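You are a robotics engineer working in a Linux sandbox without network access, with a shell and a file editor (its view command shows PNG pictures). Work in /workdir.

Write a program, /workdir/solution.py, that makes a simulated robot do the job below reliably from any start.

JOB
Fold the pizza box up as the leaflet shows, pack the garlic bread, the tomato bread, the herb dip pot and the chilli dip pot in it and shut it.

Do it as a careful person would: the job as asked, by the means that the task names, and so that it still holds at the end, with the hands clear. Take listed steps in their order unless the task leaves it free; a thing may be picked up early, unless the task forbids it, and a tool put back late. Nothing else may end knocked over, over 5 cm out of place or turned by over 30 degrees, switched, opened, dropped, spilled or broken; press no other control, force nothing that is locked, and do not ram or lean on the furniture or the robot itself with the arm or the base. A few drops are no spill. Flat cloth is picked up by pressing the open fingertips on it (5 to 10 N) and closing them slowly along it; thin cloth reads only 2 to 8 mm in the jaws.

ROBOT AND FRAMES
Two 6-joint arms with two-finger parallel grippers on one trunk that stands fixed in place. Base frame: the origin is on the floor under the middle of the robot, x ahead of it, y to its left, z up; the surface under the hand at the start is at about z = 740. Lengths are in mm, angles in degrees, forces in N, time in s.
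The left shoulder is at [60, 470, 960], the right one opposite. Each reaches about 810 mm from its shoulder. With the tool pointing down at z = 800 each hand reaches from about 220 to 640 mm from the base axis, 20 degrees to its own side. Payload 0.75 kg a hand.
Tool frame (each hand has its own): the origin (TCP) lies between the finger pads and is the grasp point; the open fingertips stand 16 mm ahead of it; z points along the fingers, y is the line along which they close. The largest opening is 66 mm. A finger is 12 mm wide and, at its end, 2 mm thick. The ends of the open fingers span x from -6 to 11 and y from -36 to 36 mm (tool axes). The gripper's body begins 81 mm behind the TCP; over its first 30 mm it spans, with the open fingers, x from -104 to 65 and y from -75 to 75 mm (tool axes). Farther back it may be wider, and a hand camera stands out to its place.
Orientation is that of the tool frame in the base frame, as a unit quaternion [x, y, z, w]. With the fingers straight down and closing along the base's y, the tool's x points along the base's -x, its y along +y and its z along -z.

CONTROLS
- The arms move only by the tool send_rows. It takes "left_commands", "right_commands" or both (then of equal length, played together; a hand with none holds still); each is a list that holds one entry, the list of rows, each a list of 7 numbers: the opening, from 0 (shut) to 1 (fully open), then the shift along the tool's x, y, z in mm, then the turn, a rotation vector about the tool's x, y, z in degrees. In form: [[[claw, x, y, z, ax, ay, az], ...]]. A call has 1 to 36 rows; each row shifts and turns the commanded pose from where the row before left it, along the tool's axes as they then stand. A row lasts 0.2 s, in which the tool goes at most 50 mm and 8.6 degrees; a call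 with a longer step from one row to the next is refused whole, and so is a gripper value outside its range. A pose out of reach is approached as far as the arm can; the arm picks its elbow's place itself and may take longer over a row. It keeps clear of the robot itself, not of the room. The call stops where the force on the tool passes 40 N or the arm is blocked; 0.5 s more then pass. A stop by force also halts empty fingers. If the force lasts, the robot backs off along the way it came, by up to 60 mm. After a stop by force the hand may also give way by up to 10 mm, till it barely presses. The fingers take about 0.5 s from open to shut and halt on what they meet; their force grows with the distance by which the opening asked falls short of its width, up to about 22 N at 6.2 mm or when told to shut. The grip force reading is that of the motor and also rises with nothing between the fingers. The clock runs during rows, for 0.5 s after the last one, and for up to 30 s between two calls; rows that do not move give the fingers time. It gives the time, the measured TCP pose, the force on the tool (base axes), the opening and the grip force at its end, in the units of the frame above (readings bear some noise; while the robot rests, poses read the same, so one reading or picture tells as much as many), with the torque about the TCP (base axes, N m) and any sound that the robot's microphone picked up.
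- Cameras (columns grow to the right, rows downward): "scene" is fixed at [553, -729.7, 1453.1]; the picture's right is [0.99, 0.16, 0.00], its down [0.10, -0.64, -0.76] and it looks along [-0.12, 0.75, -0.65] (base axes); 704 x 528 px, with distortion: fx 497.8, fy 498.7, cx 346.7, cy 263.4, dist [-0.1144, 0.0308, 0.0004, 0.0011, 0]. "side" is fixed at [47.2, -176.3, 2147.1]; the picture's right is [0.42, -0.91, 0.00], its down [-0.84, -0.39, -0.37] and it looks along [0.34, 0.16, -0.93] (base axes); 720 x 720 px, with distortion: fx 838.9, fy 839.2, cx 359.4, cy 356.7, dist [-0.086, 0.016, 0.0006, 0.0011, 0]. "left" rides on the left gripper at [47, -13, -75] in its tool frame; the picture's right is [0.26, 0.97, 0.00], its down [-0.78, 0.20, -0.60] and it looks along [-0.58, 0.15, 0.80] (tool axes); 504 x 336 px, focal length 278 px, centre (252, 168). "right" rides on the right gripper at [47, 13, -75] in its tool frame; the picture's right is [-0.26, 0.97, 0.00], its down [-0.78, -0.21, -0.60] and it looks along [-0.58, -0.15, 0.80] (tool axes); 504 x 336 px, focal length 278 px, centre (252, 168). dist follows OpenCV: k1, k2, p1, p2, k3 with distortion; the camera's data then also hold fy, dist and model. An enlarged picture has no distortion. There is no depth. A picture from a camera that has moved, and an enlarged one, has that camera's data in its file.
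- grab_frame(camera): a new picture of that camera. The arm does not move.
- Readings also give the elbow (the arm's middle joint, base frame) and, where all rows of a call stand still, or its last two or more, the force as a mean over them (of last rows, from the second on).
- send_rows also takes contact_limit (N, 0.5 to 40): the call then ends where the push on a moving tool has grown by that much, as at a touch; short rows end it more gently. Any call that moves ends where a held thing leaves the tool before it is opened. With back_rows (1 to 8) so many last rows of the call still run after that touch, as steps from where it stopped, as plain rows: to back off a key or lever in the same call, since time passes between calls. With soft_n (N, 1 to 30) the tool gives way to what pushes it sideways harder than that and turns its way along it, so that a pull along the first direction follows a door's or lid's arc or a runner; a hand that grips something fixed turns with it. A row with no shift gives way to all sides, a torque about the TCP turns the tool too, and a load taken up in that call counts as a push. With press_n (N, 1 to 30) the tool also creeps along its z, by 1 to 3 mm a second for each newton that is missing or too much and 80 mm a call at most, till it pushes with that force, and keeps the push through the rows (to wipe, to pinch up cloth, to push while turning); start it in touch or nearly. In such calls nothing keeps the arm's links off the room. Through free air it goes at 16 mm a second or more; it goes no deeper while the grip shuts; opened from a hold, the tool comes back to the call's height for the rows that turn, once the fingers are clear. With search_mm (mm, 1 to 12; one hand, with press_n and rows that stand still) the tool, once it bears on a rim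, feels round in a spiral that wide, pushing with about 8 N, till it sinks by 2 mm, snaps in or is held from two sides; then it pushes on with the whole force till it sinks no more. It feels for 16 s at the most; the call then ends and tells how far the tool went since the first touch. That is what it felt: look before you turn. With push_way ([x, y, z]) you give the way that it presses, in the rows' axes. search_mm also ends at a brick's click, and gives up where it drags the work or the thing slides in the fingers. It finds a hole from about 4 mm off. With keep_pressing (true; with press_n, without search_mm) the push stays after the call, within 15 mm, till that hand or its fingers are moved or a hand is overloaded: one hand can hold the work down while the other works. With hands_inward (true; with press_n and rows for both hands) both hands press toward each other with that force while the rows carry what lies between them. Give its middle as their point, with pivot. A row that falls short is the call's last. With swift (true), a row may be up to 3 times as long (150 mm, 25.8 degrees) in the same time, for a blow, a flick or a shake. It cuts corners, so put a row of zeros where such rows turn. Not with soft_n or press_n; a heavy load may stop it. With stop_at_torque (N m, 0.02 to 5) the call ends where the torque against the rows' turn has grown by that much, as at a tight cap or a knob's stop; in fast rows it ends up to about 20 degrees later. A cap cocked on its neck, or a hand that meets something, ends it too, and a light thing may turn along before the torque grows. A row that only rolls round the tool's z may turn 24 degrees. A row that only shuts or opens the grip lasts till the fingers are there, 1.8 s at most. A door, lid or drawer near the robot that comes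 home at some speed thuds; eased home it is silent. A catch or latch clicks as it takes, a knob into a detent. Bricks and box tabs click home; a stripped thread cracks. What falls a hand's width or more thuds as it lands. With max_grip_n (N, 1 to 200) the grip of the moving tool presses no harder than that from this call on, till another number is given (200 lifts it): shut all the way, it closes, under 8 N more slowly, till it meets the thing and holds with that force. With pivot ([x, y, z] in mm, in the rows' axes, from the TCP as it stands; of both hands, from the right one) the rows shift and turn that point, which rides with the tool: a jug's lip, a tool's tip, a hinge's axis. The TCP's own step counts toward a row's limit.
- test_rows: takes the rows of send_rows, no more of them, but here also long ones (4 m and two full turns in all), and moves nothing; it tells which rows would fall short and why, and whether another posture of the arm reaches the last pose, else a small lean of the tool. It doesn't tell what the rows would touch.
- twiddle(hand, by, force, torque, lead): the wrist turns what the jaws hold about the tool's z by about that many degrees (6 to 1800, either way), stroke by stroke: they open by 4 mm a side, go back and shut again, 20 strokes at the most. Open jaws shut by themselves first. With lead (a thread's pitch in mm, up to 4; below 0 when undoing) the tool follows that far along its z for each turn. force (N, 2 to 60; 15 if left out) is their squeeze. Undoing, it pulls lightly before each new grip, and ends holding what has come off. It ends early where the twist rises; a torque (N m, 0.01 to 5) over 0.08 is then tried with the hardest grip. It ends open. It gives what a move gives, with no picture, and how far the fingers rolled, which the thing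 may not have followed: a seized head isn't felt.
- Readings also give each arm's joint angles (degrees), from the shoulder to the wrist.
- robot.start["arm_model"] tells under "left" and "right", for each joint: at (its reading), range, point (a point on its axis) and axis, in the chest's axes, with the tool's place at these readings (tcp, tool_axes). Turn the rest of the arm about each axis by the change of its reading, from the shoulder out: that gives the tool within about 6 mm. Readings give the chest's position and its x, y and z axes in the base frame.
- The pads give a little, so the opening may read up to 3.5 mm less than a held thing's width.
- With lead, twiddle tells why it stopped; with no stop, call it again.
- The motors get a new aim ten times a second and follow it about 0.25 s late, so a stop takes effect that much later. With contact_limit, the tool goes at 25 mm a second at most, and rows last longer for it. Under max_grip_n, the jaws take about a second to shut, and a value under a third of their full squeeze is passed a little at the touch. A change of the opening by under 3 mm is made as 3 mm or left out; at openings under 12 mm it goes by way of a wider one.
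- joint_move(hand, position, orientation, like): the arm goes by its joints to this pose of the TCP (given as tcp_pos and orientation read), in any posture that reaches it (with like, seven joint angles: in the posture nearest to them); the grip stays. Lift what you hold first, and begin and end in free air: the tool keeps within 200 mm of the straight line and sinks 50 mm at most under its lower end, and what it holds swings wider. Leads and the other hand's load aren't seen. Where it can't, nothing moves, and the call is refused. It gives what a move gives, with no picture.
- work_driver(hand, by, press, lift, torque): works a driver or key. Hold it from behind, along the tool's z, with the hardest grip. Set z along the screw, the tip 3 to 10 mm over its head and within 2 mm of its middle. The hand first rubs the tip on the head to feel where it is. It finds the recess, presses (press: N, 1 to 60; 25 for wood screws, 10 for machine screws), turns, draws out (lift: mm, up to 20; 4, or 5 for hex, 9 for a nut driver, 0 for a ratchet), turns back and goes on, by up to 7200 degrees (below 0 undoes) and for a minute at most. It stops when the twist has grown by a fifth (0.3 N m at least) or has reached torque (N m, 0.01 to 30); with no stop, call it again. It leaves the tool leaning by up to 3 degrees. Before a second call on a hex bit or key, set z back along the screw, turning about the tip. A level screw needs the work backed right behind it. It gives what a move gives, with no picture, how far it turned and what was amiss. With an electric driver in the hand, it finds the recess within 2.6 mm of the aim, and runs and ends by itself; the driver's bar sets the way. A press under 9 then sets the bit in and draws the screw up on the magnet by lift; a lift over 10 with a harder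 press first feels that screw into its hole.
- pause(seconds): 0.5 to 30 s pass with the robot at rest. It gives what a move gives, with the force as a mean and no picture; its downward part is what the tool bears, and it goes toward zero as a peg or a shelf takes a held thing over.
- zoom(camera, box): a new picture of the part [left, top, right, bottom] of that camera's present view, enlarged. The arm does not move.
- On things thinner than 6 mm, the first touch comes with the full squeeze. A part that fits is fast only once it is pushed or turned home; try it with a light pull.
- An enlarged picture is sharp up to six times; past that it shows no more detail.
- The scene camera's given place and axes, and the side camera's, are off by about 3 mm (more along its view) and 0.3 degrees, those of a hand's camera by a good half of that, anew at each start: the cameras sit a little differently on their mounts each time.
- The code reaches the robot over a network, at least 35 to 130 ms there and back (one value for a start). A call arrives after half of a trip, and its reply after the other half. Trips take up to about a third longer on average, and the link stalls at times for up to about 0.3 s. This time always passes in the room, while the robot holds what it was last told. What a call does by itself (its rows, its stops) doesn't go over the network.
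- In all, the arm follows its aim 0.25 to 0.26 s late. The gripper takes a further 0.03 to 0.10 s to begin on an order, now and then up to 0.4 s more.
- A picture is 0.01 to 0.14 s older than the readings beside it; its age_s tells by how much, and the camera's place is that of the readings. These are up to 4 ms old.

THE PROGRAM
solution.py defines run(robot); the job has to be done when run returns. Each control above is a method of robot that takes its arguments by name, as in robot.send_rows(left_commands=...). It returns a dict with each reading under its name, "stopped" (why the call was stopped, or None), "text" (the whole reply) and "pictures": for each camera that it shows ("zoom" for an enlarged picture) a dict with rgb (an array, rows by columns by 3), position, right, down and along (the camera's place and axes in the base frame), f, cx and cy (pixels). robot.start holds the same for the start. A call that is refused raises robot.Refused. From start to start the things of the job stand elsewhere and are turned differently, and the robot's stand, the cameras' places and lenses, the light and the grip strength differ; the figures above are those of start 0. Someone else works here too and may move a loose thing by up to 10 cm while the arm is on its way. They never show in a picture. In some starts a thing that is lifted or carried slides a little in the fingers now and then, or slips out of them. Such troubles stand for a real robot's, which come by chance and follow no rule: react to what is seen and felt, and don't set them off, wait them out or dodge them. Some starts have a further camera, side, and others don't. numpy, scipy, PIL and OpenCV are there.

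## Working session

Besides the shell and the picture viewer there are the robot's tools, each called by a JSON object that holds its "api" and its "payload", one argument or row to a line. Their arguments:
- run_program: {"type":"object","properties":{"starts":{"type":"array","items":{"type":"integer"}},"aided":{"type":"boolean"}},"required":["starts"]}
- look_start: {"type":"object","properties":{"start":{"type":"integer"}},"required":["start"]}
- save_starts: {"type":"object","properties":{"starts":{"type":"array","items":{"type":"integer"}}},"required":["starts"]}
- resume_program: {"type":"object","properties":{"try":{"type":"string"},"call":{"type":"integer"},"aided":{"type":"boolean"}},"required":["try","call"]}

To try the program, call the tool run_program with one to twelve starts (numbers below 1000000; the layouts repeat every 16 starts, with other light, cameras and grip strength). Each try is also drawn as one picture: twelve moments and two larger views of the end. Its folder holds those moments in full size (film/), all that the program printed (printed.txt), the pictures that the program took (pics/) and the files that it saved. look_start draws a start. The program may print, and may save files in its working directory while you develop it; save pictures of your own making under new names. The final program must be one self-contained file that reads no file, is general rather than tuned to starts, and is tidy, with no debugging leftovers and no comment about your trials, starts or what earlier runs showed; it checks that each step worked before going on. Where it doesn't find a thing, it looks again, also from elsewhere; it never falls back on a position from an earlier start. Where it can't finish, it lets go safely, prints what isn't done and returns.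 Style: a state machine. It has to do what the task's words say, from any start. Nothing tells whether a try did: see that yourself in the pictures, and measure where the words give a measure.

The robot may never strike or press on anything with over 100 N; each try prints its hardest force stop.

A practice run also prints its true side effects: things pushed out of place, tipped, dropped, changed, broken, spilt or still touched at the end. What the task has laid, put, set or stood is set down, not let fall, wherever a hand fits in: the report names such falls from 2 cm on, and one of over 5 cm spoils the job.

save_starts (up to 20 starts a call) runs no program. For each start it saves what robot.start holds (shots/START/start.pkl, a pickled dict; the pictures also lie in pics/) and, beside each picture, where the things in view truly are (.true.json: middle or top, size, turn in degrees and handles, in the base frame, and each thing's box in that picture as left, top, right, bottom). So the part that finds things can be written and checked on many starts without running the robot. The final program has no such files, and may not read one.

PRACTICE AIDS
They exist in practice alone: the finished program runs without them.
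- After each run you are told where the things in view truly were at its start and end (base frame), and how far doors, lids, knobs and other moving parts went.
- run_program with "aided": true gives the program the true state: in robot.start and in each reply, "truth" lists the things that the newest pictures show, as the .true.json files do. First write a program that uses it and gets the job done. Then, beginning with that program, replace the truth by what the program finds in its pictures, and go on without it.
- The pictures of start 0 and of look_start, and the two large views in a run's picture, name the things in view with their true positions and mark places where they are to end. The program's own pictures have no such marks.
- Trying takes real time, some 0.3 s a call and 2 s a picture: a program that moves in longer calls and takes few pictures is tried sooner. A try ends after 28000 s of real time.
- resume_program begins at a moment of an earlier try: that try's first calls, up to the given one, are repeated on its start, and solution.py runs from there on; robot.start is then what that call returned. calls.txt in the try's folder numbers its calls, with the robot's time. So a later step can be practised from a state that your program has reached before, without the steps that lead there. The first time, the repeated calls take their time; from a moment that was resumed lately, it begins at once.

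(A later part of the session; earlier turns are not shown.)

View /tmp/a.png

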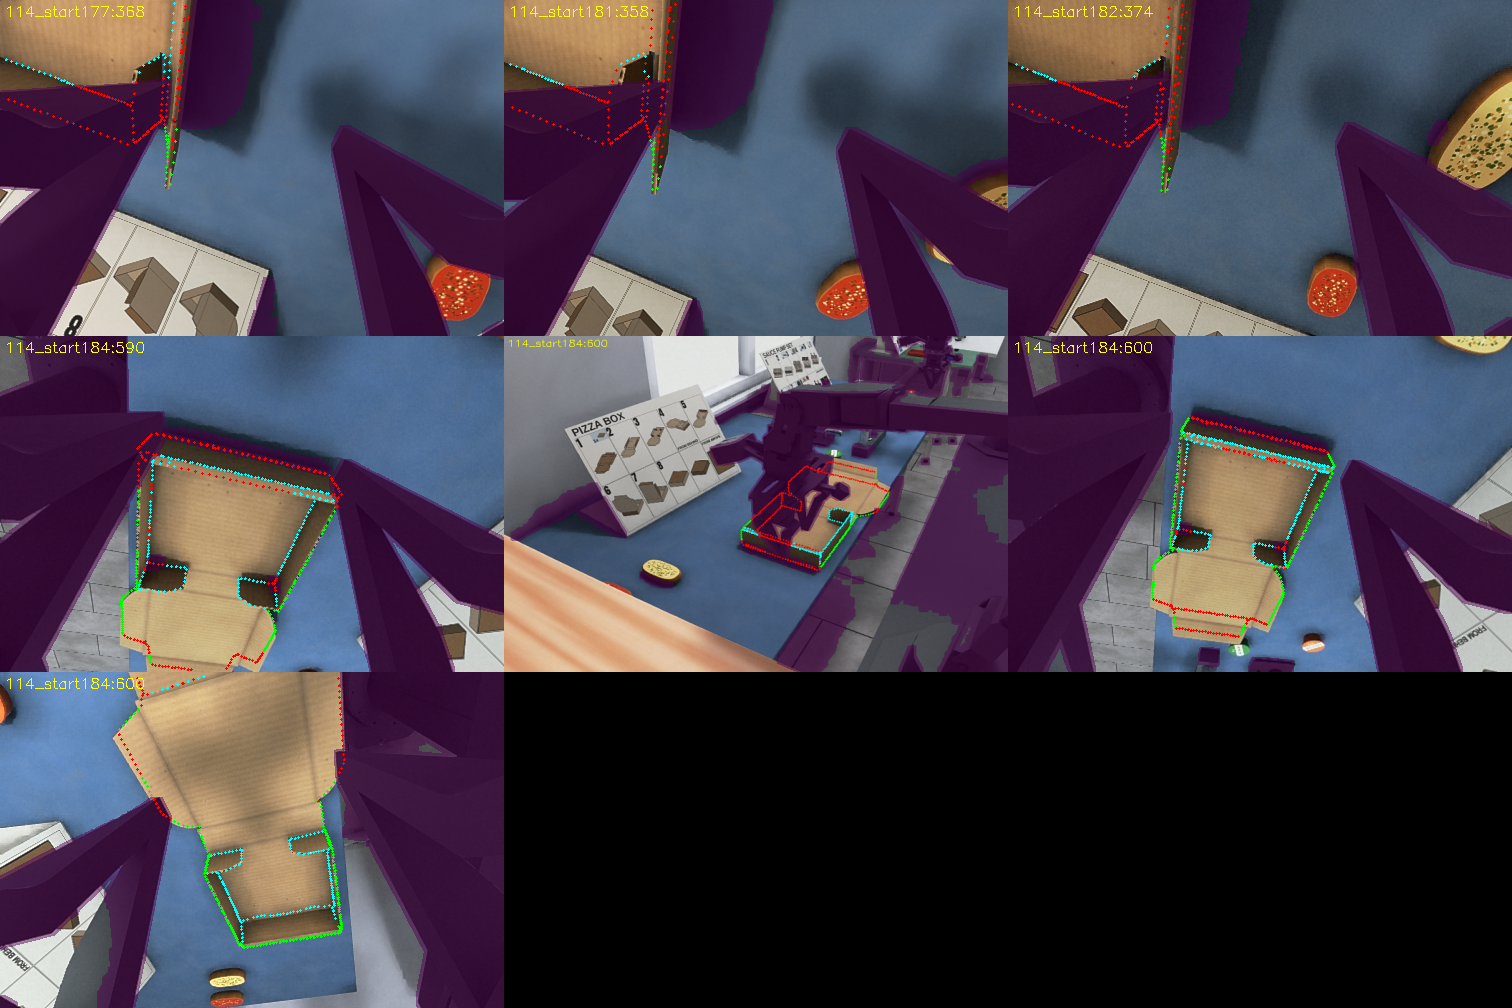

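```bash
cd /workdir && sed -n '62,305p' src/c_box.py
```

```text
    """The box on the table: x and y of its base, its turn, and the angle of each crease."""

    def __init__(self, state):
        self.state = np.array(state, float)
        self.origin, self.yaw = vec(*self.state[:2], TABLE), self.state[2]
        self.B = rz(math.radians(self.yaw))
        self.U, self.V = self.B[:, 0], self.B[:, 1]
        self._frames = None

    @staticmethod
    def flat(x, y, yaw):
        return Box(np.r_[x, y, yaw, np.zeros(len(NAMES))])

    def __getitem__(self, name):
        return self.state[3 + NAMES.index(name)]

    def slope(self, name):
        """The sum of the creases' angles from the table to a panel."""
        return MOVED_BY[NAMES.index(name)] @ self.state[3:]

    def folded(self, angles):
        state = self.state.copy()
        for name, angle in angles.items():
            state[3 + NAMES.index(name)] = angle
        return Box(state)

    def at(self, x, y, yaw):
        return Box(np.r_[x, y, yaw, self.state[3:]])

    def place(self, stations):
        """Takes stations from the box's frame (u, v, height) into the room."""
        return [s._replace(p=None if s.p is None else self.origin + self.B @ s.p,
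                           R=None if s.R is None else self.B @ s.R,
                           push=None if s.push is None else self.B @ s.push) for s in stations]

    def P(self, u, v, z):
        return self.origin + self.B @ vec(u, v, z)

    def frames(self):
        """Each panel's turn and shift from the flat blank into the room."""
        if self._frames is None:
            frames = {"": (self.B, self.origin)}
            for (name, (parent, out, _)), outline, angle in zip(PANELS.items(), OUTLINES, self.state[3:]):
                R, t = frames[parent]
                folded = R @ turn(cross(out, Z), angle)
                frames[name] = folded, t + (R - folded) @ outline[0]
            self._frames = [np.array([frames[name][i] for name in NAMES]) for i in (0, 1)]
        return self._frames

    def polygons(self):
        return [outline @ R.T + t for outline, R, t in zip(OUTLINES, *self.frames())]

    def points(self):
        Rs, ts = self.frames()
        return np.einsum("nij,nj->ni", Rs[EDGE_PANEL], EDGE_PLACE) + ts[EDGE_PANEL]

    def surface(self):
        """The points of the outlines, and some across the lid."""
        P = self.points()
        lid = P[EDGE_PANEL == NAMES.index("lid")][::4]
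        return np.concatenate([P[::2]] + [lid.mean(0) + k * (lid - lid.mean(0)) for k in (0.25, 0.62)])

    def first_hit(self, eye, P):
        """Which panel each ray from the eye through P meets first (-1: none), and how far beyond P."""
        Rs, ts = self.frames()
        start, way = np.einsum("kij,ki->kj", Rs, eye - ts), (P - eye) @ Rs
        t = (CARD / 2 - start[:, 2:]) / (way[..., 2] + 1e-9)
        cell = np.clip((start[:, None, :2] + t[..., None] * way[..., :2] - MAP_CORNER) * 2 + 0.5, 0, [599, 1199])
        cell = cell.astype(int)
        t[(FLAT_MAP[cell[..., 1], cell[..., 0]] != np.arange(len(NAMES))[:, None]) | (t <= 0)] = np.inf
        nearest = t.min(0)
        return np.where(nearest < np.inf, t.argmin(0), -1), (nearest - 1) * np.linalg.norm(P - eye, axis=1)

    def edges(self, view):
        """The edge points that a view should show: outer ones with no card behind them, and inner ones."""
        (Rs, ts), P = self.frames(), self.points()
        q = view.project(P)
        index = np.flatnonzero(np.all((q > 3) & (q < view.size - 3), 1) & (view.depth(P) > 30))
        P, R = P[index], Rs[EDGE_PANEL[index]]
        along, out = (np.einsum("nij,nj->ni", R, way[index]) for way in (EDGE_ALONG, EDGE_OUT))
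        across = np.cross(P - view.p, along)
        sideways = np.linalg.norm(across, axis=1)
        across *= (np.sign((across * out).sum(1)) / (sideways + 1e-9))[:, None]
        behind, beyond = self.first_hit(view.p, P + across * (2 + view.depth(P) / view.f[0] * 1.5)[:, None])
        normal = Rs[behind][:, :, 2]
        slanted = np.abs((normal * R[:, :, 2]).sum(1)) < 0.8
        apart = np.abs(((P - ts[behind]) * normal).sum(1) - CARD / 2) > 4
        seen = (self.first_hit(view.p, P + 0.5 * out)[1] > -4) & (sideways > 0.25 * view.depth(P))
        seen &= (behind < 0) | (apart & (beyond > 0)) | (slanted & (beyond > -6))
        outer = behind < 0
        P = P + across * (outer * CARD / 2 * np.abs((across * R[:, :, 2]).sum(1)))[:, None]
        return Edges(index[seen], P[seen], *view.normals(P[seen], along[seen], across[seen]), outer[seen])

    def gradients(self, index, P, g):
        """How g . P changes with each number of the state, for points of the outlines."""
        Rs, ts = self.frames()
        creases = np.array([R @ outline[0] + t for outline, R, t in zip(OUTLINES, Rs, ts)])
        ways = np.array([R @ cross(PANELS[name][1], Z) for name, R in zip(NAMES, Rs)])
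        swing = (np.cross(P, g) @ ways.T - g @ np.cross(ways, creases).T) * MOVED_BY[EDGE_PANEL[index]]
        return np.c_[g[:, :2], np.radians(np.cross(P - self.origin, g)[:, 2]), np.radians(swing)]


# ------------------------------------------------- finding the box in pictures

Sighting = namedtuple("Sighting", "box spread share count")


def find_edges(view, edges, reach):
    """How far from where it is expected each edge lies in the picture, and which are found."""
    offset, found = steepest(*falls(view.warm, view.hidden, edges.q, edges.n, reach), 22)
    found &= np.nan_to_num(sample(view.card, edges.q + (offset[:, None] + 2.5) * edges.n), nan=1) < 0.5
    s, fall = falls(view.light, view.hidden, edges.q, edges.n, min(reach, 4))
    inner_offset, inner_found = steepest(s, np.abs(fall), 0.08)
    return np.where(edges.outer, offset, inner_offset), np.where(edges.outer, found, inner_found & (reach < 7))


def cover_score(views, box):
    """How much card, and how little table, the box would cover."""
    polygons = box.polygons()
    return sum(4 * view.evidence[view.mask(polygons, 0.5) > 0].sum() for view in views)


def edge_score(views, box, name):
    """How well the pictures show the edges that tell a panel's angle. The lid's print would pass for inner ones."""
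    score, off_crease = 0, np.abs((EDGE_PLACE - OUTLINES[NAMES.index(name)][0]) @ PANELS[name][1]) > 1
    for view in views:
        edges = box.edges(view)
        counted = off_crease[edges.index] & (edges.outer | (name != "lid"))
        fall = np.abs(falls(view.light, view.hidden, edges.q, edges.n, 1.5)[1]).max(1)
        width = np.minimum(view.f[0] / view.depth(edges.P), 1.5) * (sample(view.hidden, edges.q, 0, 1) == 0)
        score += 25 * ((np.clip((fall - 0.04) / 0.1, 0, 1) - 0.4) * width)[counted].sum()
    return score


def climb(score, x, steps, first, last):
    """Pattern search for the highest score, with steps that shrink from `first` to `last` times."""
    best, size = score(x), first
    while size >= last:
        tried = [x + sign * size * step for step in steps for sign in (1, -1)]
        scores = [score(y) for y in tried]
        if max(scores) > best + 1e-6:
            best, x = max(scores), tried[np.argmax(scores)]
        else:
            size /= 2
    return x


def slide_to_fit(views, box, leeway):
    """Shifts and turns the box, by about `leeway` mm, to where it covers the most card."""
    def score(x):
        away = (x - box.state[:3]) * [1, 1, 3] / leeway
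        return cover_score(views, box.at(*x)) - 40 * away @ away

    turns = [np.r_[box.U[:2] * v * 0.006, 0.35] for v in (0, -120, -250)]
    return box.at(*climb(score, box.state[:3], [X, Y, *turns], max(leeway / 2, 3), 1.5))


def swing_to_fit(views, box, name, expected, spread):
    """Sets one crease to the angle that suits the pictures best."""
    tried = np.arange(LEAST_ANGLE[NAMES.index(name)], expected + 2.5 * spread + 1, 3.0)
    boxes = [box.folded({name: angle}) for angle in tried]
    scores = [cover_score(views, b) + edge_score(views, b, name) for b in boxes]
    return boxes[np.argmax(scores - 25 * np.minimum(((tried - expected) / spread)**2, 6))]


def fit_edges(views, box, prior, spread):
    """Fits the whole state, and a small shift of each camera, to the edges in the pictures."""
    size = len(prior)
    x = np.r_[box.state, np.zeros(3 * len(views))]
    mean = np.r_[prior, x[size:]]
    firmness = 1 / np.concatenate([spread] + [view.doubt for view in views])**2
    for reach in (7, 5, 4, 3, 2.5):
        box, rows, misses, trust, expected, good = Box(x[:size]), [], [], [], 0, 0
        for k, view in enumerate(views):
            mine = slice(size + 3 * k, size + 3 * k + 3)
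            view = view.placed(view.p + x[mine], view.R)
            edges = box.edges(view)
            offset, found = find_edges(view, edges, reach)
            g = np.column_stack([((view.project(edges.P + e) - edges.q) * edges.n).sum(1) for e in (X, Y, Z)])
            J = np.zeros((len(g), len(x)))
            J[:, :size], J[:, mine] = box.gradients(edges.index, edges.P, g), -g
            pixels = np.linalg.norm(g, axis=1)
            rows.append(J[found])
            misses.append(offset[found])
            trust.append(1 / (0.6 + (np.where(edges.outer, 1.0, 3.0) * pixels)**2)[found])
            clear = edges.outer & (sum(sample(view.hidden, edges.q + s * edges.n, 0, 1) for s in (-3, 3)) == 0)
            behind = edges.q + 4 * edges.n
            clear &= found | (sample(view.table, behind) > 0.5) | (sample(view.card, behind) > 0.9)
            expected += clear.sum()
            good += (clear & found & (np.abs(offset) < 1.5 + 0.5 * pixels)).sum()
        J, miss, trust, step = np.concatenate(rows), np.concatenate(misses), np.concatenate(trust), 0 * x
        for _ in range(5):
            w = trust / (1 + (2.5 * (miss - J @ step) / reach)**2)**2
            information = J.T @ (J * w[:, None]) + np.diag(firmness)
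            step = np.linalg.solve(information, J.T @ (w * miss) + firmness * (mean - x))
        x = x + step
    x[3:size] = np.maximum(x[3:size], LEAST_ANGLE)
    return Sighting(Box(x[:size]), np.sqrt(np.diag(np.linalg.inv(information)))[:size], good / max(expected, 1), good)


def track(views, box, leeway, changed):
    """Finds the box near where it was. `changed` gives creases with their likely angle and its spread."""
    spread = np.r_[leeway, leeway, leeway / 3, np.where(box.state[3:] == 0, 0.01, 3.0)]
    for name, (_, doubt) in changed.items():
        spread[3 + NAMES.index(name)] = doubt
    guess = box = box.folded({name: angle for name, (angle, _) in changed.items()})
    if leeway > 3:
        box = slide_to_fit(views, box, leeway)
    for _ in range(min(len(changed), 2)):
        box = box.at(*fit_edges(views, box, np.r_[guess.state[:3], box.state[3:]], spread).box.state[:3])
        for name, (angle, doubt) in changed.items():
            box = swing_to_fit(views, box, name, angle, doubt)
    if changed:
        box = slide_to_fit(views, box, 3)
    seen = fit_edges(views, box, np.r_[guess.state[:3], box.state[3:]], spread)
    return seen._replace(box=Box(np.where(spread < 0.1, guess.state, seen.box.state)))


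def search_near(views, box):
    """Tries the box as it is folded at all places and turns not too far from where it was."""
    tried = [box.state[:3] + (x, y, yaw) for x in range(-120, 121, 20) for y in range(-120, 121, 20)
             for yaw in range(-30, 31, 10)]
    return box.at(*max(tried, key=lambda x: cover_score(views, box.at(*x))))


def search_blank(views):
    """Tries the flat blank's shape all over the table."""
    corner, shape, mm = vec(-100, -750), (280, 400), 4.0
    evidence = sum(view.from_above(view.card - view.table, corner, shape, mm, TABLE) for view in views)
    best = (-np.inf, None)
    for yaw in range(-180, 180, 3):
        inner = np.zeros((201, 201), np.uint8)
        for polygon in Box.flat(0, 0, yaw).polygons():
            cv2.fillPoly(inner, [np.round(polygon[:, 1::-1] / mm + 100).astype(np.int32)], 1)
        rim = cv2.dilate(inner, np.ones((13, 13))) - inner
        border = inner - cv2.erode(inner, np.ones((13, 13)))
        kernel = inner / inner.sum() + border / border.sum() - 1.5 * rim / rim.sum()
        score = cv2.filter2D(evidence, -1, kernel.astype(np.float32), borderType=cv2.BORDER_CONSTANT)
        at = np.unravel_index(np.argmax(score), shape)
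        if score[at] > best[0]:
            best = (score[at], Box.flat(*(corner + mm * np.array(at)), yaw))
    return best[1]
```

```bash
cd /workdir && wc -l src/*.py && cat build.sh && ls dev backup | head -80
```

```text
   164 src/a_geom.py
    99 src/b_cam.py
   305 src/c_box.py
   151 src/d_room.py
   281 src/e_arm.py
   347 src/f_work.py
   434 src/g_fold.py
   363 src/m_job.py
  2144 total
#!/bin/bash
# build.sh dev "DEV.update(...)" : dev build;  build.sh : final build
cd /workdir
if [ -n "$1" ]; then (cat src/*.py dev/dev.py; echo "$2") > solution.py; else cat src/*.py | grep -v 'DEBUG' > solution.py; fi
python3 -m py_compile solution.py
backup:
src_064
src_075
src_083
src_089
src_094
src_095
src_102
src_110
src_114

dev:
__pycache__
base.py
body.py
dev.py
dry.py
dryall.sh
fitk.py
flat.py
grid.py
kin.py
last.sh
lay.py
lib.py
log.sh
looks.py
mos.py
off.py
ortho.py
regress.py
series.py
sub.py
vis.py
why.py
why2.py
z.sh
```

```bash
cd /workdir && cat src/m_job.py
```

```text
# ------------------------------------------------------------------- the job

# The hand's turn about the vertical, its pitch and roll, and the camera's distance from the blank.
CALIBRATION_VIEWS = [(-135, 30, 0, 330), (-95, 15, 25, 290), (-60, 25, -15, 340), (-10, 0, 0, 280),
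                     (0, 25, 20, 330), (50, 15, -25, 280), (95, 25, 10, 340), (135, 35, -10, 300)]
WALLS = ("near wall", "far wall")
EARS = ("near front ear", "far front ear", "near back ear", "far back ear")
# The states in their order, each with what it achieves and how often it may be entered.
STATES = {"survey": ("finding the blank", 4), "find_things": ("finding the breads and pots", 3),
          "raise_walls": ("raising the side walls", 32), "fold_ears": ("folding the ears in", 10),
          "raise_front": ("raising the front wall", 16), "lock_front": ("locking the inner wall", 9),
          "raise_lid": ("raising back wall and lid", 12), "fold_wings": ("folding wings and flap", 36),
          "lift_lid_off": ("lifting the lid off the table", 6), "pack": ("packing", 14),
          "swing_lid": ("bringing the lid over", 6), "shut": ("shutting the lid", 12), "check": ("the last check", 4)}


class Job(Folder):
    """The states. Each makes one move, sees how it went and returns the next state."""

    def __init__(self, robot):
        super().__init__(robot)
        self.views = []
        self.packed = {}
        self.carrying = None
        self.tries = Counter()

    def calibration_shots(self, arm):
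        shots, obstacles = [], (None, self.other_balls(arm))
        for spin, pitch, roll, distance in CALIBRATION_VIEWS:
            R = turn(Z, (spin - 42) * arm.side) @ axes(X) @ turn(Y, pitch) @ turn(X, roll * arm.side)
            sight = R @ unit(vec(-0.45, 0.15 * arm.side, 0.8))
            p = self.box.P(0, 70 if arm is self.left else -170, 0) - distance * sight + R @ vec(-47, 0, 91)
            p = vec(min(p[0], 520), p[1], max(p[2], TABLE + 110))
            for _ in range(20):
                q = arm.solve(p, R)
                if q is not None and q[2] > 0.6 and self.clearance(arm, q, OPEN, obstacles) > 15:
                    self.swing(arm, At(p, R, OPEN))
                    shots.append(arm.shot())
                    break
                p = p + 20 * unit(vec(330, 200 * arm.side, TABLE + 220) - p)
        self.park(arm)
        return shots

    def survey(self):
        """Finds the blank, and learns from pictures of it where the hands truly are."""
        for arm in self.rig.arms:
            arm.resync()
        self.rig.play({arm: arm.sweep(arm.aim, self.home_joints(arm), OPEN) for arm in self.rig.arms})
        views = [self.scene_view()]
        for arm in self.rig.arms:
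            self.face(arm, vec(430, 60 + 60 * arm.side, TABLE), -arm.side * Y, 420)
            views.append(arm.view())
            views[-1].doubt = vec(20, 20, 10)
            self.park(arm)
        self.box = search_blank(views)
        seen = track(views[:1], self.box, 15, {})
        if seen.count > 100:
            self.box = seen.box
        DEBUG_SURVEY(self, seen)
        self.views = []
        for arm in self.rig.arms:
            shots = self.calibration_shots(arm)
            if arm.calibrate(shots, self.box) < 5:
                raise Trouble(f"the pictures of the {arm.name} hand do not agree on the blank")
            self.views += [arm.in_room(*shot) for shot in shots]
        x = fit_camera(views[0], self.box, self.box.origin, (10, 6, 4, 3), (6, 0.5))[0]
        self.scene = self.scene.moved(x, self.box.origin)
        self.views.append(views[0].moved(x, self.box.origin))
        before = self.box
        self.inspect(self.left, 15)
        if np.abs(self.box.points() - before.points()).max() > 5:
            raise Trouble("the blank has been moved")
        return "find_things"

    def find_things(self):
        """Looks over both ends of the table for the breads, the pots and what stands in the way."""
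        for arm, y in ((self.left, 420), (self.right, -270)):
            for x, spin in ((400, 70), (520, 0), (560, -50)):
                self.face(arm, vec(x, y, TABLE), turn(Z, spin * arm.side) @ X, 380)
                self.views.append(arm.view())
            self.park(arm)
        found = search_things(self.views, self.box)
        self.room.things = {thing.name: thing for thing in found if thing.score > 0.5}
        for view in self.views:
            self.room.carve(view, self.box)
        self.room.build()
        DEBUG_ROOM(self, found)
        if len(self.room.things) < len(THINGS):
            raise Trouble("not all breads and pots are to be seen")
        self.views = []
        return "raise_walls"

    def raise_walls(self):
        """Leaflet, step 2. The walls give way as the ears are folded, and are then set upright again."""
        eared = self.box[EARS[-1]] > 45
        name = next((name for name in WALLS if self.box[name] < 86 - (2 if eared else 6) * self.tries[name, eared]), None)
        if name is None:
            return "raise_front" if eared else "fold_ears"
        if self.box[name] < 15:
            self.pry(self.left, name, "floor from behind")
        elif self.box[name] < 42:
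            self.bend(self.left, name, 15 if self.box[name] < 30 else 30, 2, 55)
        elif eared:
            self.tries[name, eared] += 1
            self.bend(self.left, name, 12, 4, 88)
        else:
            self.press_over(self.left, name, 152, "floor from behind")
            self.unsure.update({ear: (-14, 10) for ear in EARS if PANELS[ear][0] == name})
            self.tries[name, eared] += 1
        self.inspect(self.left, 25)
        return "raise_walls"

    def fold_ears(self):
        """Leaflet, step 3."""
        name = next((name for name in EARS if self.box[name] < 62), None)
        if name is None:
            return "raise_walls"
        try:
            self.arrange([self.ear_move(self.left, name)[0]], 72, "lid's end")
            arm, hold = self.left, "lid's end"
        except NoRoom:
            arm, hold = self.right, "front"
        self.turn_ear(arm, name, hold)
        self.inspect(arm, 10, (0, -20, 10))
        return "fold_ears"

    def raise_front(self):
        """Leaflet, step 4."""
        if self.box["front wall"] > 32:
            return "lock_front"
        if self.box.slope("inner wall") < 11:
            self.pry(self.left, "inner wall", "floor from behind")
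            self.unsure.update({"inner wall": (7, 7), "wall top": (9, 6)})
        else:
            self.lift_front()
        self.inspect(self.left)
        return "raise_front"

    def is_locked(self):
        """Only its tabs keep the front wall upright with the inner wall turned down."""
        return self.box["front wall"] > 75 and (self.rig.clicks > 0 or self.box.slope("inner wall") > 245)

    def lock_front(self):
        """Leaflet, step 5."""
        if not self.is_locked():
            if min(self.box["near wall"], self.box["far wall"]) < 80:
                return "raise_walls"
            self.roll_front()
            self.press_tabs_home()
            self.inspect(self.left)
            return "lock_front"
        self.locked = True
        self.press_down(vec(0, 90, 51), X, 30, 28, 8)
        self.box = self.box.folded({"front wall": 89, "wall top": 88, "inner wall": 92})
        return "raise_lid"

    def raise_lid(self):
        """Leaflet, step 6."""
        if self.box["flap"] < 15:
            self.pry(self.right, "flap", "lid" if self.box.slope("lid") > 4 else "floor from the front")
            if self.holding == "lid":
                self.release()
            self.inspect(self.right)
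            return "raise_lid"
        self.lift_lid()
        self.inspect(self.right, 15)
        return "fold_wings"

    def fold_wings(self):
        """Leaflet, step 7."""
        name = next((name for name, least in LID_EDGES.items() if self.box[name] < least), None)
        if name is None:
            return "lift_lid_off"
        if self.box[name] < 15:
            self.pry(self.right, name, "lid")
        elif name == "flap":
            self.bend(self.right, name, 36, 8, 73, "lid", 22)
        elif self.box[name] < 45:
            self.bend(self.right, name, 30, 0, 58, "lid", 22)
        else:
            self.press_over(self.right, name, 160 if self.box[name] < 75 else 168, "lid")
        self.inspect(self.right)
        return "fold_wings"

    def lift_lid_off(self):
        """Leaves the lid standing off the table, ready to be shut."""
        self.release()
        self.park(self.left)
        self.inspect(self.right, 15)
        if self.box.slope("lid") > 10:
            return "pack"
        self.prop_lid()
        return "lift_lid_off"

    def packing_move(self, arm, name):
        """Taking a thing from where it was last seen and setting it in its place."""
        thing, slot = self.room.things[name], vec(*THINGS[name][1], CARD + 0.5)

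        def way(posture, box):
            yaw, cant, lean, s = posture
            now = self.room.things[name]
            along = turn(Z, yaw + (now.yaw if now.is_bread else 0)) @ X
            pick, put = (At(p + 5 * Z + corner_lift(R) + 8 * R[:, 2] * [1, 1, 0], R, gap) for p, R, gap in (
                (now.p + (self.floor_under(now, box) + 20 * abs(sin(cant))) * Z, turn(along, cant) @ axes(along, lean * along), OPEN),
                (box.P(*slot), box.B @ axes(s * Y, lean * s * Y), 60)))
            watch = pick._replace(p=pick.p + 40 * Z - 40 * pick.R[:, 2] - 35 * along)
            return [put, put._replace(p=put.p + 70 * Z), pick, watch]

        grips = product((0, 180), (0, 5, -5, 10, -10)) if thing.is_bread else product(range(0, 360, 30), [0])
        return Move(arm, [(0.5 * abs(lean) + 1.4 * abs(cant), (yaw, cant, lean, s)) for yaw, cant in grips
                          for lean in (0, 10, -10, 18, -18, 26, -26, 34, -34, 42, -42) for s in (1, -1)], way, 4, name)

    @staticmethod
    def floor_under(thing, box):
        return CARD if np.abs((thing.p - box.origin) @ box.B).max() < 90 else 0

    def find_thing(self, arm, name, reach, least=0.45):
        """Looks for a thing near where it was. Returns how far from there it is seen: infinite if it is not."""
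        others = [thing for thing in {**self.room.things, **self.packed}.values() if thing.name != name]
        before = self.room.things[name]
        seen = search_thing([arm.view()], self.box, name, before.p, reach, others)
        DEBUG_THING(self, seen)
        if seen.score < least:
            return np.inf
        self.room.things[name] = seen._replace(yaw=before.yaw + (seen.yaw - before.yaw + 90) % 180 - 90)
        return np.linalg.norm(seen.p - before.p)

    def close_in(self, arm, name, way):
        """Brings the fingers right over a thing, looking till two looks agree. Tells whether they did."""
        self.swing(arm, way()[3])
        if self.find_thing(arm, name, 30) > 20:
            return False
        for _ in range(3):
            pick = way()[2]
            arm.move(pick._replace(p=pick.p + 27 * Z))
            arm.settle()
            shift = self.find_thing(arm, name, 24, 0.25)
            if not 4 < shift < 15:
                return shift <= 4
        return False

    def pack(self):
        """Sets the next thing in the box."""
        name = next((name for name in THINGS if name not in self.packed), None)
        if name is None:
            return "swing_lid"
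        thing = self.room.things[name]
        arm = self.left if thing.is_bread else self.right
        self.release()
        self.park(self.other(arm))
        self.face(arm, thing.p, unit((thing.p - arm.shoulder) * [1, 1, 0]), 300)
        if self.find_thing(arm, name, 130) == np.inf:
            raise Trouble(f"the {name} is not where it was")
        move = self.packing_move(arm, name)
        self.arrange([move], 95)
        self.park(self.other(arm))
        posture = self.posture_for(move)
        if not self.close_in(arm, name, lambda: move.way(posture, self.box)):
            return "pack"
        put, over_put, pick, _ = move.way(posture, self.box)
        arm.move(pick._replace(p=pick.p + 20 * Z), pick, step=6)
        arm.grip(0, 3, max_grip_n=4 if thing.is_bread else 12)
        width = arm.width()
        DEBUG_W(arm, True)
        if not 34 < width < 58:
            raise Trouble(f"the fingers have missed the {name}")
        self.carrying = arm, self.room.things.pop(name), pick
        arm.move(At(pick.p + 30 * Z), step=10, max_grip_n=5.5 if thing.is_bread else 14)
        self.swing(arm, over_put._replace(gap=0), 75)
        arm.move(At(put.p + 15 * Z), step=12)
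        arm.settle()
        arm.move(At(put.p), step=4)
        self.carrying = None
        self.room.things[name] = Thing(name, *self.box.P(*THINGS[name][1], 0)[:2], self.box.yaw + 90, 1)
        DEBUG_W(arm, True)
        arm.grip(width + 10, 3)
        arm.move(At(over_put.p), max_grip_n=200)
        self.face(arm, self.box.P(*THINGS[name][1], 20), -arm.side * self.box.V, 260)
        self.look(arm, 10)
        if self.find_thing(arm, name, 30) < 20 and self.leaves_room_for_flap(self.room.things[name]):
            self.packed[name] = self.room.things.pop(name)
        return "pack"

    def leaves_room_for_flap(self, thing):
        return ((thing.ring(0) - self.box.origin) @ self.box.V).max() < 83

    def put_back(self):
        """Sets a thing that is still in the fingers down where it was taken from."""
        (arm, thing, pick), self.carrying = self.carrying, None
        if arm.width() < 30:
            self.room.things[thing.name] = thing._replace(x=arm.pose()[0][0], y=arm.pose()[0][1])
            return
        with suppress(Trouble):
            self.swing(arm, pick._replace(p=pick.p + 30 * Z, gap=0), 75)
            arm.move(At(pick.p), step=5)
        self.room.things[thing.name] = thing

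    def swing_lid(self):
        """Leaflet, step 8, till the lid stands ajar."""
        if self.box.slope("lid") >= 135:
            self.back_up_lid()
        elif min(self.box["near wing"], self.box["far wing"]) < 82:
            return "fold_wings"
        else:
            self.bring_lid_over()
        return "shut"

    def is_shut(self):
        """The lid springs open unless wings and flap are inside."""
        return self.box.slope("lid") > 171

    def shut(self):
        """The rest of step 8."""
        if self.is_parked(self.right):
            return "check" if self.is_shut() else "swing_lid"
        self.press_lid_shut()
        self.park(self.right)
        self.inspect(self.left, 20)
        return "shut"

    def check(self):
        """Sees from the other side that the lid stays shut with the hands clear."""
        self.park(self.left)
        self.rig.wait(5)
        self.unsure.update({"back wall": (self.box["back wall"], 5), "lid": (self.box["lid"], 12)})
        self.inspect(self.right, 15, (0, 0, 40))
        self.park(self.right)
        return "done" if self.is_shut() else "swing_lid"

    def recover(self):
        """Lets go, draws the hands clear and sees how the box now stands."""
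        if self.carrying:
            self.put_back()
        self.back_off()
        if self.room.edge is not None:
            self.find_box_again()

    def give_up(self, state):
        for step in (self.back_off, lambda: self.park(self.left), lambda: self.park(self.right)):
            with suppress(Trouble, self.rig.robot.Refused):
                step()
        names = list(STATES)
        print("Not done:", ", ".join(STATES[name][0] for name in names[names.index(state):]))


def run(robot):
    job, state, entered = Job(robot), "survey", Counter()
    state = DEBUG_START(job)
    while state != "done":
        entered[state] += 1
        if entered[state] > STATES[state][1]:
            return job.give_up(state)
        DEBUG_STATE(job, state)
        try:
            state = getattr(job, state)()
        except (Trouble, robot.Refused, ValueError) as trouble:
            print(f"While {STATES[state][0]}: {trouble}")
            DEBUG_TROUBLE(job)
            try:
                job.recover()
            except (Trouble, robot.Refused, ValueError) as trouble:
                print(f"While drawing back: {trouble}")
    print("The box is folded, packed and shut.")
```

```bash
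cd /workdir && cat src/f_work.py
```

```text
# ------------------------------------------------- planning, looking and holding

# A move that one arm may make in several postures. `options` lists (cost, posture), `way(posture, box)`
# gives its stations in the room, and the balls from index `shun` on have to keep clear of the box.
Move = namedtuple("Move", "arm options way shun but", defaults=(FINGERS, None))
Choice = namedtuple("Choice", "score room posture balls")
Hold = namedtuple("Hold", "hand spot gap force options")
NO_CHOICE = Choice(-np.inf, -1, None, None)
TOUCHING = len(RADII) - 1
# The share of the way by which dragged card stays behind the fingers.
SLIP = 0.12


def across(out, leans=(0, 8, 16, 24, 32)):
    """Postures that close along `out`, with the wrist leaning to either side."""
    return [(0.6 * abs(lean), turn(out, lean) @ axes(s * cross(out, Z)))
            for s in (1, -1) for lean in sorted({*leans, *(-x for x in leans)})]


def on_box(arm, options, way, shun=FINGERS):
    """A move whose stations are given in the box's frame."""
    return Move(arm, options, lambda posture, box: box.place(way(posture)), shun)


def corner_lift(R):
    """How much higher than its lowest corner the middle of a leaning fingertip is."""
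    return 5.5 * abs(R[2, 0]) * Z


HOLDS = {
    "lid's end": Hold("right", vec(0, -300, 3), 50, 20, [(0.3 * lean + 6 * (s > 0), axes(s * Y, -lean * Y))
                                                         for s in (1, -1) for lean in (10, 20, 30)]),
    "front": Hold("left", vec(0, 170, 3), 50, 20, [(0, axes(s * Y, 15 * Y)) for s in (1, -1)]),
    "floor from behind": Hold("right", vec(0, -55, 2), 12, 18, [(0.3 * t, turn(Y, -t) @ axes(-Y, -lean * Y))
                                                                for lean in (25, 32, 39) for t in (0, 10, 20)]),
    "floor from the front": Hold("left", vec(0, -60, 3.5), 0, 20, [(c, turn(X, -38) @ R) for c, R in across(Y, (0, 8))]),
    "lid": Hold("left", vec(0, -155, 0), 10, 18, [(0.3 * abs(lean - 40), axes(-Y, lean * Y)) for lean in (35, 40, 45)]),
}


def as_held(box, hold):
    return box.folded({"back wall": 0, "lid": 0}) if hold == "lid" else box


class Worker:
    """What the robot knows of box and room, and the moves that all steps of the job share."""

    def __init__(self, robot):
        self.rig = Rig(robot)
        self.left, self.right = self.rig.arms
        self.scene = View(robot.start["pictures"]["scene"])
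        self.room = Room()
        self.box = None
        self.unsure = {}
        self.holding = None
        self.locked = self.just_found = False

    def other(self, arm):
        return self.right if arm is self.left else self.left

    def go(self, arm, *way, **options):
        arm.move(*self.box.place(way), **options)

    # Planning

    def other_balls(self, arm):
        other = self.other(arm)
        return other.balls(other.aim, other.gap)

    def clearance(self, arm, q, gap, obstacles, shun=0, but=None):
        """The least distance of an arm from table, room, box and other arm."""
        balls, (surface, others) = arm.balls(q, gap), obstacles
        least = min(self.room.clearance(balls, RADII, but), (balls[:, 2] - RADII - TABLE)[FINGERS:].min())
        if surface is not None:
            least = min(least, (cdist(balls[shun:], surface).min(1) - RADII[shun:]).min())
        if others is not None:
            least = min(least, (cdist(balls, others) - RADII - RADII[:, None]).min())
        return least

    def choose(self, move, box, others, least=0):
        """The posture that leaves the most room, in the joints and around the arm, for its cost."""
        best, obstacles = NO_CHOICE, (box and box.surface(), others)
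        for cost, posture in sorted(move.options, key=lambda option: option[0]):
            q, room = None, 22
            for station in move.way(posture, box):
                if room <= max(best.score + cost, least):
                    break
                q = move.arm.solve(station.p, station.R, q, rounds=2)
                if q is None:
                    room = least
                    break
                lead = q if station.push is None else q + give_way(move.arm.shoulder, q, station.push)
                room = min(room, np.degrees(min((lead - LOW).min(), (HIGH - lead).min(), min(q[4], lead[4]) - 0.09, 0.8 * (q[2] - 0.4))))
                gap = OPEN if station.gap is None else station.gap
                room = min(room, self.clearance(move.arm, q, gap, obstacles, move.shun, move.but) + 3, move.arm.off_the_trunk(lead, gap))
            if room > max(best.score + cost, least):
                best = Choice(room - cost, room, posture, move.arm.balls(q, gap))
        return best

    def posture_for(self, move):
        """The posture for a move that is due now. If need be, it uses up a little of the margins."""
        for least in (0, -3):
            choice = self.choose(move, self.box, self.other_balls(move.arm), least)
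            if choice is not NO_CHOICE:
                DEBUG(*(["   posture", move.arm.name, round(choice.room), round(choice.room - choice.score)] if choice.room < 12 else []))
                return choice.posture
        raise Trouble(f"the {move.arm.name} arm has no room for its move")

    def swing(self, arm, goal, lowest=85):
        """Goes up, across and down to a station in the room, high enough to clear everything."""
        if not arm.push.any() and arm.is_astray():
            DEBUG("   astray", arm.name, arm.pose()[0] - arm.aimed()[0])
            arm.resync()
        obstacles, best = (self.box and self.box.surface(), self.other_balls(arm)), (np.inf, None, None)
        gap = arm.gap if goal.gap is None else goal.gap
        for via, height in product(range(3), range(lowest, 300, 45)):
            ends = [self.above(arm, *arm.aimed(), height, arm.aim), self.above(arm, goal.p, goal.R, height, None)]
            if ends[0] is None or ends[1] is None:
                continue
            detours = [], [self.home_joints(arm)], [q - vec(0, 0.35, 0, 0, 0, 0) for _, q in ends]
            stops = [ends[0][1], *detours[via], ends[1][1]]
            way = stops[:1] + [q for a, b in zip(stops, stops[1:]) for q, _, _ in arm.sweep(a, b, gap, 1.3)]
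            rooms = vec(*(min(self.clearance(arm, q, gap, obstacles), arm.pose_at(q)[0][2] - TABLE - 25) for q in way))
            steps = np.arange(len(way))
            lack = (np.minimum(np.minimum(rooms[0] + 3 * steps, rooms[-1] + 3 * steps[::-1]), 14) - rooms).max()
            if lack < best[0]:
                best = (lack, ends[0][0], stops)
            if lack < 1:
                break
        lack, top, stops = best
        DEBUG(*(["   swing", arm.name, "lacks", lack] if lack > 4 else []))
        if lack > 17:
            raise Trouble(f"the {arm.name} arm has no free way to {np.round(goal.p)}")
        path = arm.line([At(top, push=NO_PUSH)])
        for a, b in zip([path[-1][0], *stops[1:]], stops[1:]):
            path += arm.sweep(a, b, gap)
        arm.trim = np.zeros(6)
        self.rig.play({arm: path + arm.line([At(goal.p)], start=path[-1])})

    @staticmethod
    def above(arm, p, R, height, like):
        """A place that the arm can reach at that height, over p if it can, and its joints there."""
        p = vec(p[0], p[1], max(p[2], TABLE + height))
        for back in range(0, 61, 12):
            place = p + back * unit((arm.shoulder - p) * [1, 1, 0])
            q = arm.solve(place, R, like)
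            if q is not None and (q[2] > 0.35 or like is not None):
                return place, q
        return None

    @staticmethod
    def home_joints(arm):
        return arm.solve(vec(310, 440 * arm.side, TABLE + 260), axes(X))

    def is_parked(self, arm):
        return np.abs(arm.aim - self.home_joints(arm)).max() < 0.05

    def park(self, arm):
        if not self.is_parked(arm):
            self.swing(arm, At(*arm.pose_at(self.home_joints(arm)), OPEN), 130)

    def arrange(self, moves, inset, hold=None):
        """Moves the box, if need be, to where the moves can be made, `inset` from the table's edge or more."""
        def rate(box):
            choices = [self.choose(self.hold_move(hold), box, None)] if hold else []
            for move in moves:
                if not any(choice is NO_CHOICE for choice in choices):
                    beside = hold and move.arm.name != HOLDS[hold].hand
                    choices.append(self.choose(move, as_held(box, hold), choices[0].balls if beside else None))
            spare = np.clip(self.room.clearance(box.surface()), 0, 40)
            return (min(spare / 2, *(min(c.room, c.score / 2 + 2) for c in choices)),
                    math.sqrt(spare) + sum(math.sqrt(14 * np.clip(c.room, 0, 14)) - 0.3 * (c.room - c.score) for c in choices))

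        nearest = self.room.edge + inset
        for attempt in range(3):
            here = self.box
            room, score = rate(here) if here.origin[0] > nearest - 6 and abs(here.yaw) < 7 else (-1, -np.inf)
            if room > (5 if attempt == 0 else 2):
                return
            places = [here.at(x, y, 0) for x in max(nearest + 4, 375) + vec(0, 12, 25, 45) for y in range(50, 250, 15)]
            rated = [(rate(box)[1] - 0.02 * np.linalg.norm(box.origin - here.origin), box)
                     for box in places if self.can_slide(box)]
            gain, goal = max(rated + [(score + 3, here)], key=lambda pair: pair[0])
            if gain == -np.inf:
                raise NoRoom("there is no place for the box that suits the next move")
            if goal is here:
                return
            self.slide_box(goal)

    def can_slide(self, goal):
        """Whether the box, on its way there, keeps clear of what else is on the table."""
        rooms = [self.room.clearance(Box(self.box.state + t * (goal.state - self.box.state)).surface())
                 for t in (0, 0.33, 0.67, 1)]
        return min(rooms[1:3]) > min(rooms[0] - 2, 5) and rooms[3] > 8

    def slide_box(self, goal):
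        """Takes the locked box along by its front wall. Before that it is dragged, by both hands if it has to turn."""
        DEBUG("slide", self.box.state[:3], "to", goal.state[:3])
        spots = {self.left: vec(0, 93, 27) if self.locked else vec(0, 30, CARD)}
        if not self.locked and abs(self.box.yaw - goal.yaw) > 4:
            spots[self.right] = vec(0, -250, CARD)
        self.release()
        self.park(self.right)
        ways, beyond = {}, Box(goal.state + (0 if self.locked else SLIP) * (goal.state - self.box.state))
        for arm, spot in spots.items():
            def way(R, box):
                return [b.place([At(spot + corner_lift(R), R, 30 if self.locked else 50)])[0] for b in (box, beyond)]

            R = self.hover(Move(arm, across(Y) if self.locked else across(X) + across(Y), way))
            ways[arm] = start, end = way(R, self.box)
            if self.locked:
                arm.move(start)
                self.pinch(arm, "the front wall", 5)
            else:
                arm.move(At(start.p + 6 * Z), start._replace(step=3), At(push=-10 * Z))
        rows = 6 + int(max(np.linalg.norm(end.p - start.p) for start, end in ways.values()) / 7)
        self.rig.play({arm: arm.line([At(end.p, end.R, push=arm.push + (2 if self.locked else 5) * unit(end.p - start.p),
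                                         rows=rows), At(rows=2)]) for arm, (start, end) in ways.items()})
        self.box = goal
        if self.locked:
            # A pinch works the inner wall up a little, and a push takes it down again.
            self.left.move(At(push=-15 * Z, rows=3), At(rows=2))
        for arm, (start, _) in ways.items():
            arm.leave(start.gap)
        self.park(self.right)
        self.inspect(self.left, 25)

    # Looking

    def look(self, arm, leeway=4):
        """Brings the box up to date from a picture of a hand's camera."""
        seen = track([arm.view()], self.box, leeway, self.unsure)
        DEBUG_LOOK(self, arm, seen, leeway)
        if seen.count / max(seen.share, 0.01) < 15 and leeway < 10:
            return
        trusted, self.just_found = self.just_found and leeway < 10, False
        if seen.share >= 0.6:
            self.box, self.unsure = seen.box, {}
        elif not trusted:
            raise Trouble("the box does not look as expected")

    def face(self, arm, target, heading, distance=290):
        """Brings a hand's camera to look down at a place in the room, along a level heading if it can."""
        def way(posture, box):
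            spin, lean, farther = posture
            R = axes(turn(Z, spin) @ heading, lean * unit((arm.shoulder - target) * [1, 1, 0]))
            sight = R @ unit(vec(-0.5, 0.1 * arm.side, 0.85))
            return [At(target - (distance + farther) * sight + R @ vec(-44, 13 * arm.side, 89), R, OPEN)]

        move = Move(arm, [(abs(spin) / 5 + lean / 3 + farther / 10, (spin, lean, farther)) for lean in (0, 15, 30)
                          for spin in (0, 25, -25, 50, -50, 90, -90) for farther in (0, 60, 120)], way, 0)
        self.swing(arm, way(self.posture_for(move), self.box)[0])

    def inspect(self, arm, leeway=10, target=None):
        """Looks at the box from its own end of the table."""
        target = target or ((0, 80, 10) if arm is self.left else (0, -240, 10))
        self.face(arm, self.box.P(*target), -arm.side * self.box.V, 290 if arm is self.left else 320)
        self.look(arm, leeway)

    def scene_view(self):
        view = View(self.rig.call("grab_frame", camera="scene")["pictures"]["scene"])
        view.doubt = vec(3, 3, 3)
        return view.placed(self.scene.p, self.scene.R)

    def find_box_again(self):
        """Looks for the box with both hands and the scene camera, doubting the creases last worked on."""
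        self.park(self.left)
        self.park(self.right)
        views = [self.scene_view()]
        for arm, v in ((self.left, 40), (self.right, -150)):
            self.face(arm, self.box.P(0, v, 0), -arm.side * self.box.V, 400)
            views.append(arm.view())
            self.park(arm)
        doubted = {name: (angle, max(spread, 15)) for name, (angle, spread) in self.unsure.items()}
        seen = track(views, self.box, 25, doubted)
        if seen.share < 0.8:
            doubted = {**{name: (self.box[name], 15) for name in NAMES if self.box[name]}, **doubted}
            seen = max(seen, track(views, search_near(views, seen.box), 20, doubted), key=lambda s: s.count)
        DEBUG_LOOK(self, None, seen, 25, views)
        self.box, self.unsure, self.just_found = seen.box, {}, seen.share > 0.8

    # Holding and getting ready

    def pinch(self, arm, what, least=0.8, **options):
        arm.grip(0, max_grip_n=200, **options)
        DEBUG("   pinch", what, arm.width())
        if arm.width() < least:
            raise Trouble(f"the {arm.name} hand has missed {what}")

    def hold_move(self, name):
        hold = HOLDS[name]
        return on_box(getattr(self.rig, hold.hand), hold.options, lambda R: [
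            At(hold.spot + corner_lift(R) + up * Z, R, hold.gap) for up in (70, 0)])

    def hold(self, name):
        """Has one hand press a part of the box on the table."""
        self.release()
        move = self.hold_move(name)
        over, down = move.way(self.posture_for(move), self.box)
        self.swing(move.arm, over)
        self.holding = name
        move.arm.move(At(down.p + 5 * Z), down._replace(step=3), At(push=-HOLDS[name].force * Z))
        if name == "lid":
            self.box, self.unsure["base"] = as_held(self.box, name), (6, 8)

    def release(self):
        if self.holding:
            name, self.holding = self.holding, None
            if name == "lid":
                self.box = self.box.folded({"base": 0})
                self.unsure.pop("base", None)
                self.unsure.update({"back wall": (15, 12), "lid": (-2, 6)})
            getattr(self.rig, HOLDS[name].hand).leave(up=75)

    def hover(self, move, up=60):
        """Chooses a posture, goes over the move's first station and looks. Returns the posture."""
        posture = self.posture_for(move)
        first = move.way(posture, self.box)[0]
        self.swing(move.arm, first._replace(p=first.p + up * Z, gap=OPEN))
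        self.look(move.arm, 10 if self.unsure else 4)
        first = move.way(posture, self.box)[0]
        move.arm.move(At(first.p + up * Z, first.R, first.gap))
        return posture

    def prepare(self, move, hold=None, inset=95, also=(), up=60):
        """Gets box and other hand ready for a move, and hovers over its first station."""
        self.arrange([move, *also], inset, hold)
        held = hold and hold == self.holding and self.other(move.arm).push.any()
        if not held or self.choose(move, self.box, self.other_balls(move.arm)).room < 8:
            self.release()
            self.park(move.arm if hold else self.other(move.arm))
            if hold:
                self.hold(hold)
        return self.hover(move, up)

    def back_off(self):
        """After trouble: lets go of the box and draws both hands clear."""
        for arm in self.rig.arms:
            p, R = arm.aimed()
            if not self.is_parked(arm):
                arm.move(At(gap=min(arm.width() + 16, OPEN), push=NO_PUSH, rows=3), max_grip_n=200)
                clear = self.above(arm, p - 45 * R[:, 2], R, 0, arm.aim)
                if clear:
                    arm.move(At(clear[0]), step=10)
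        self.release()
```

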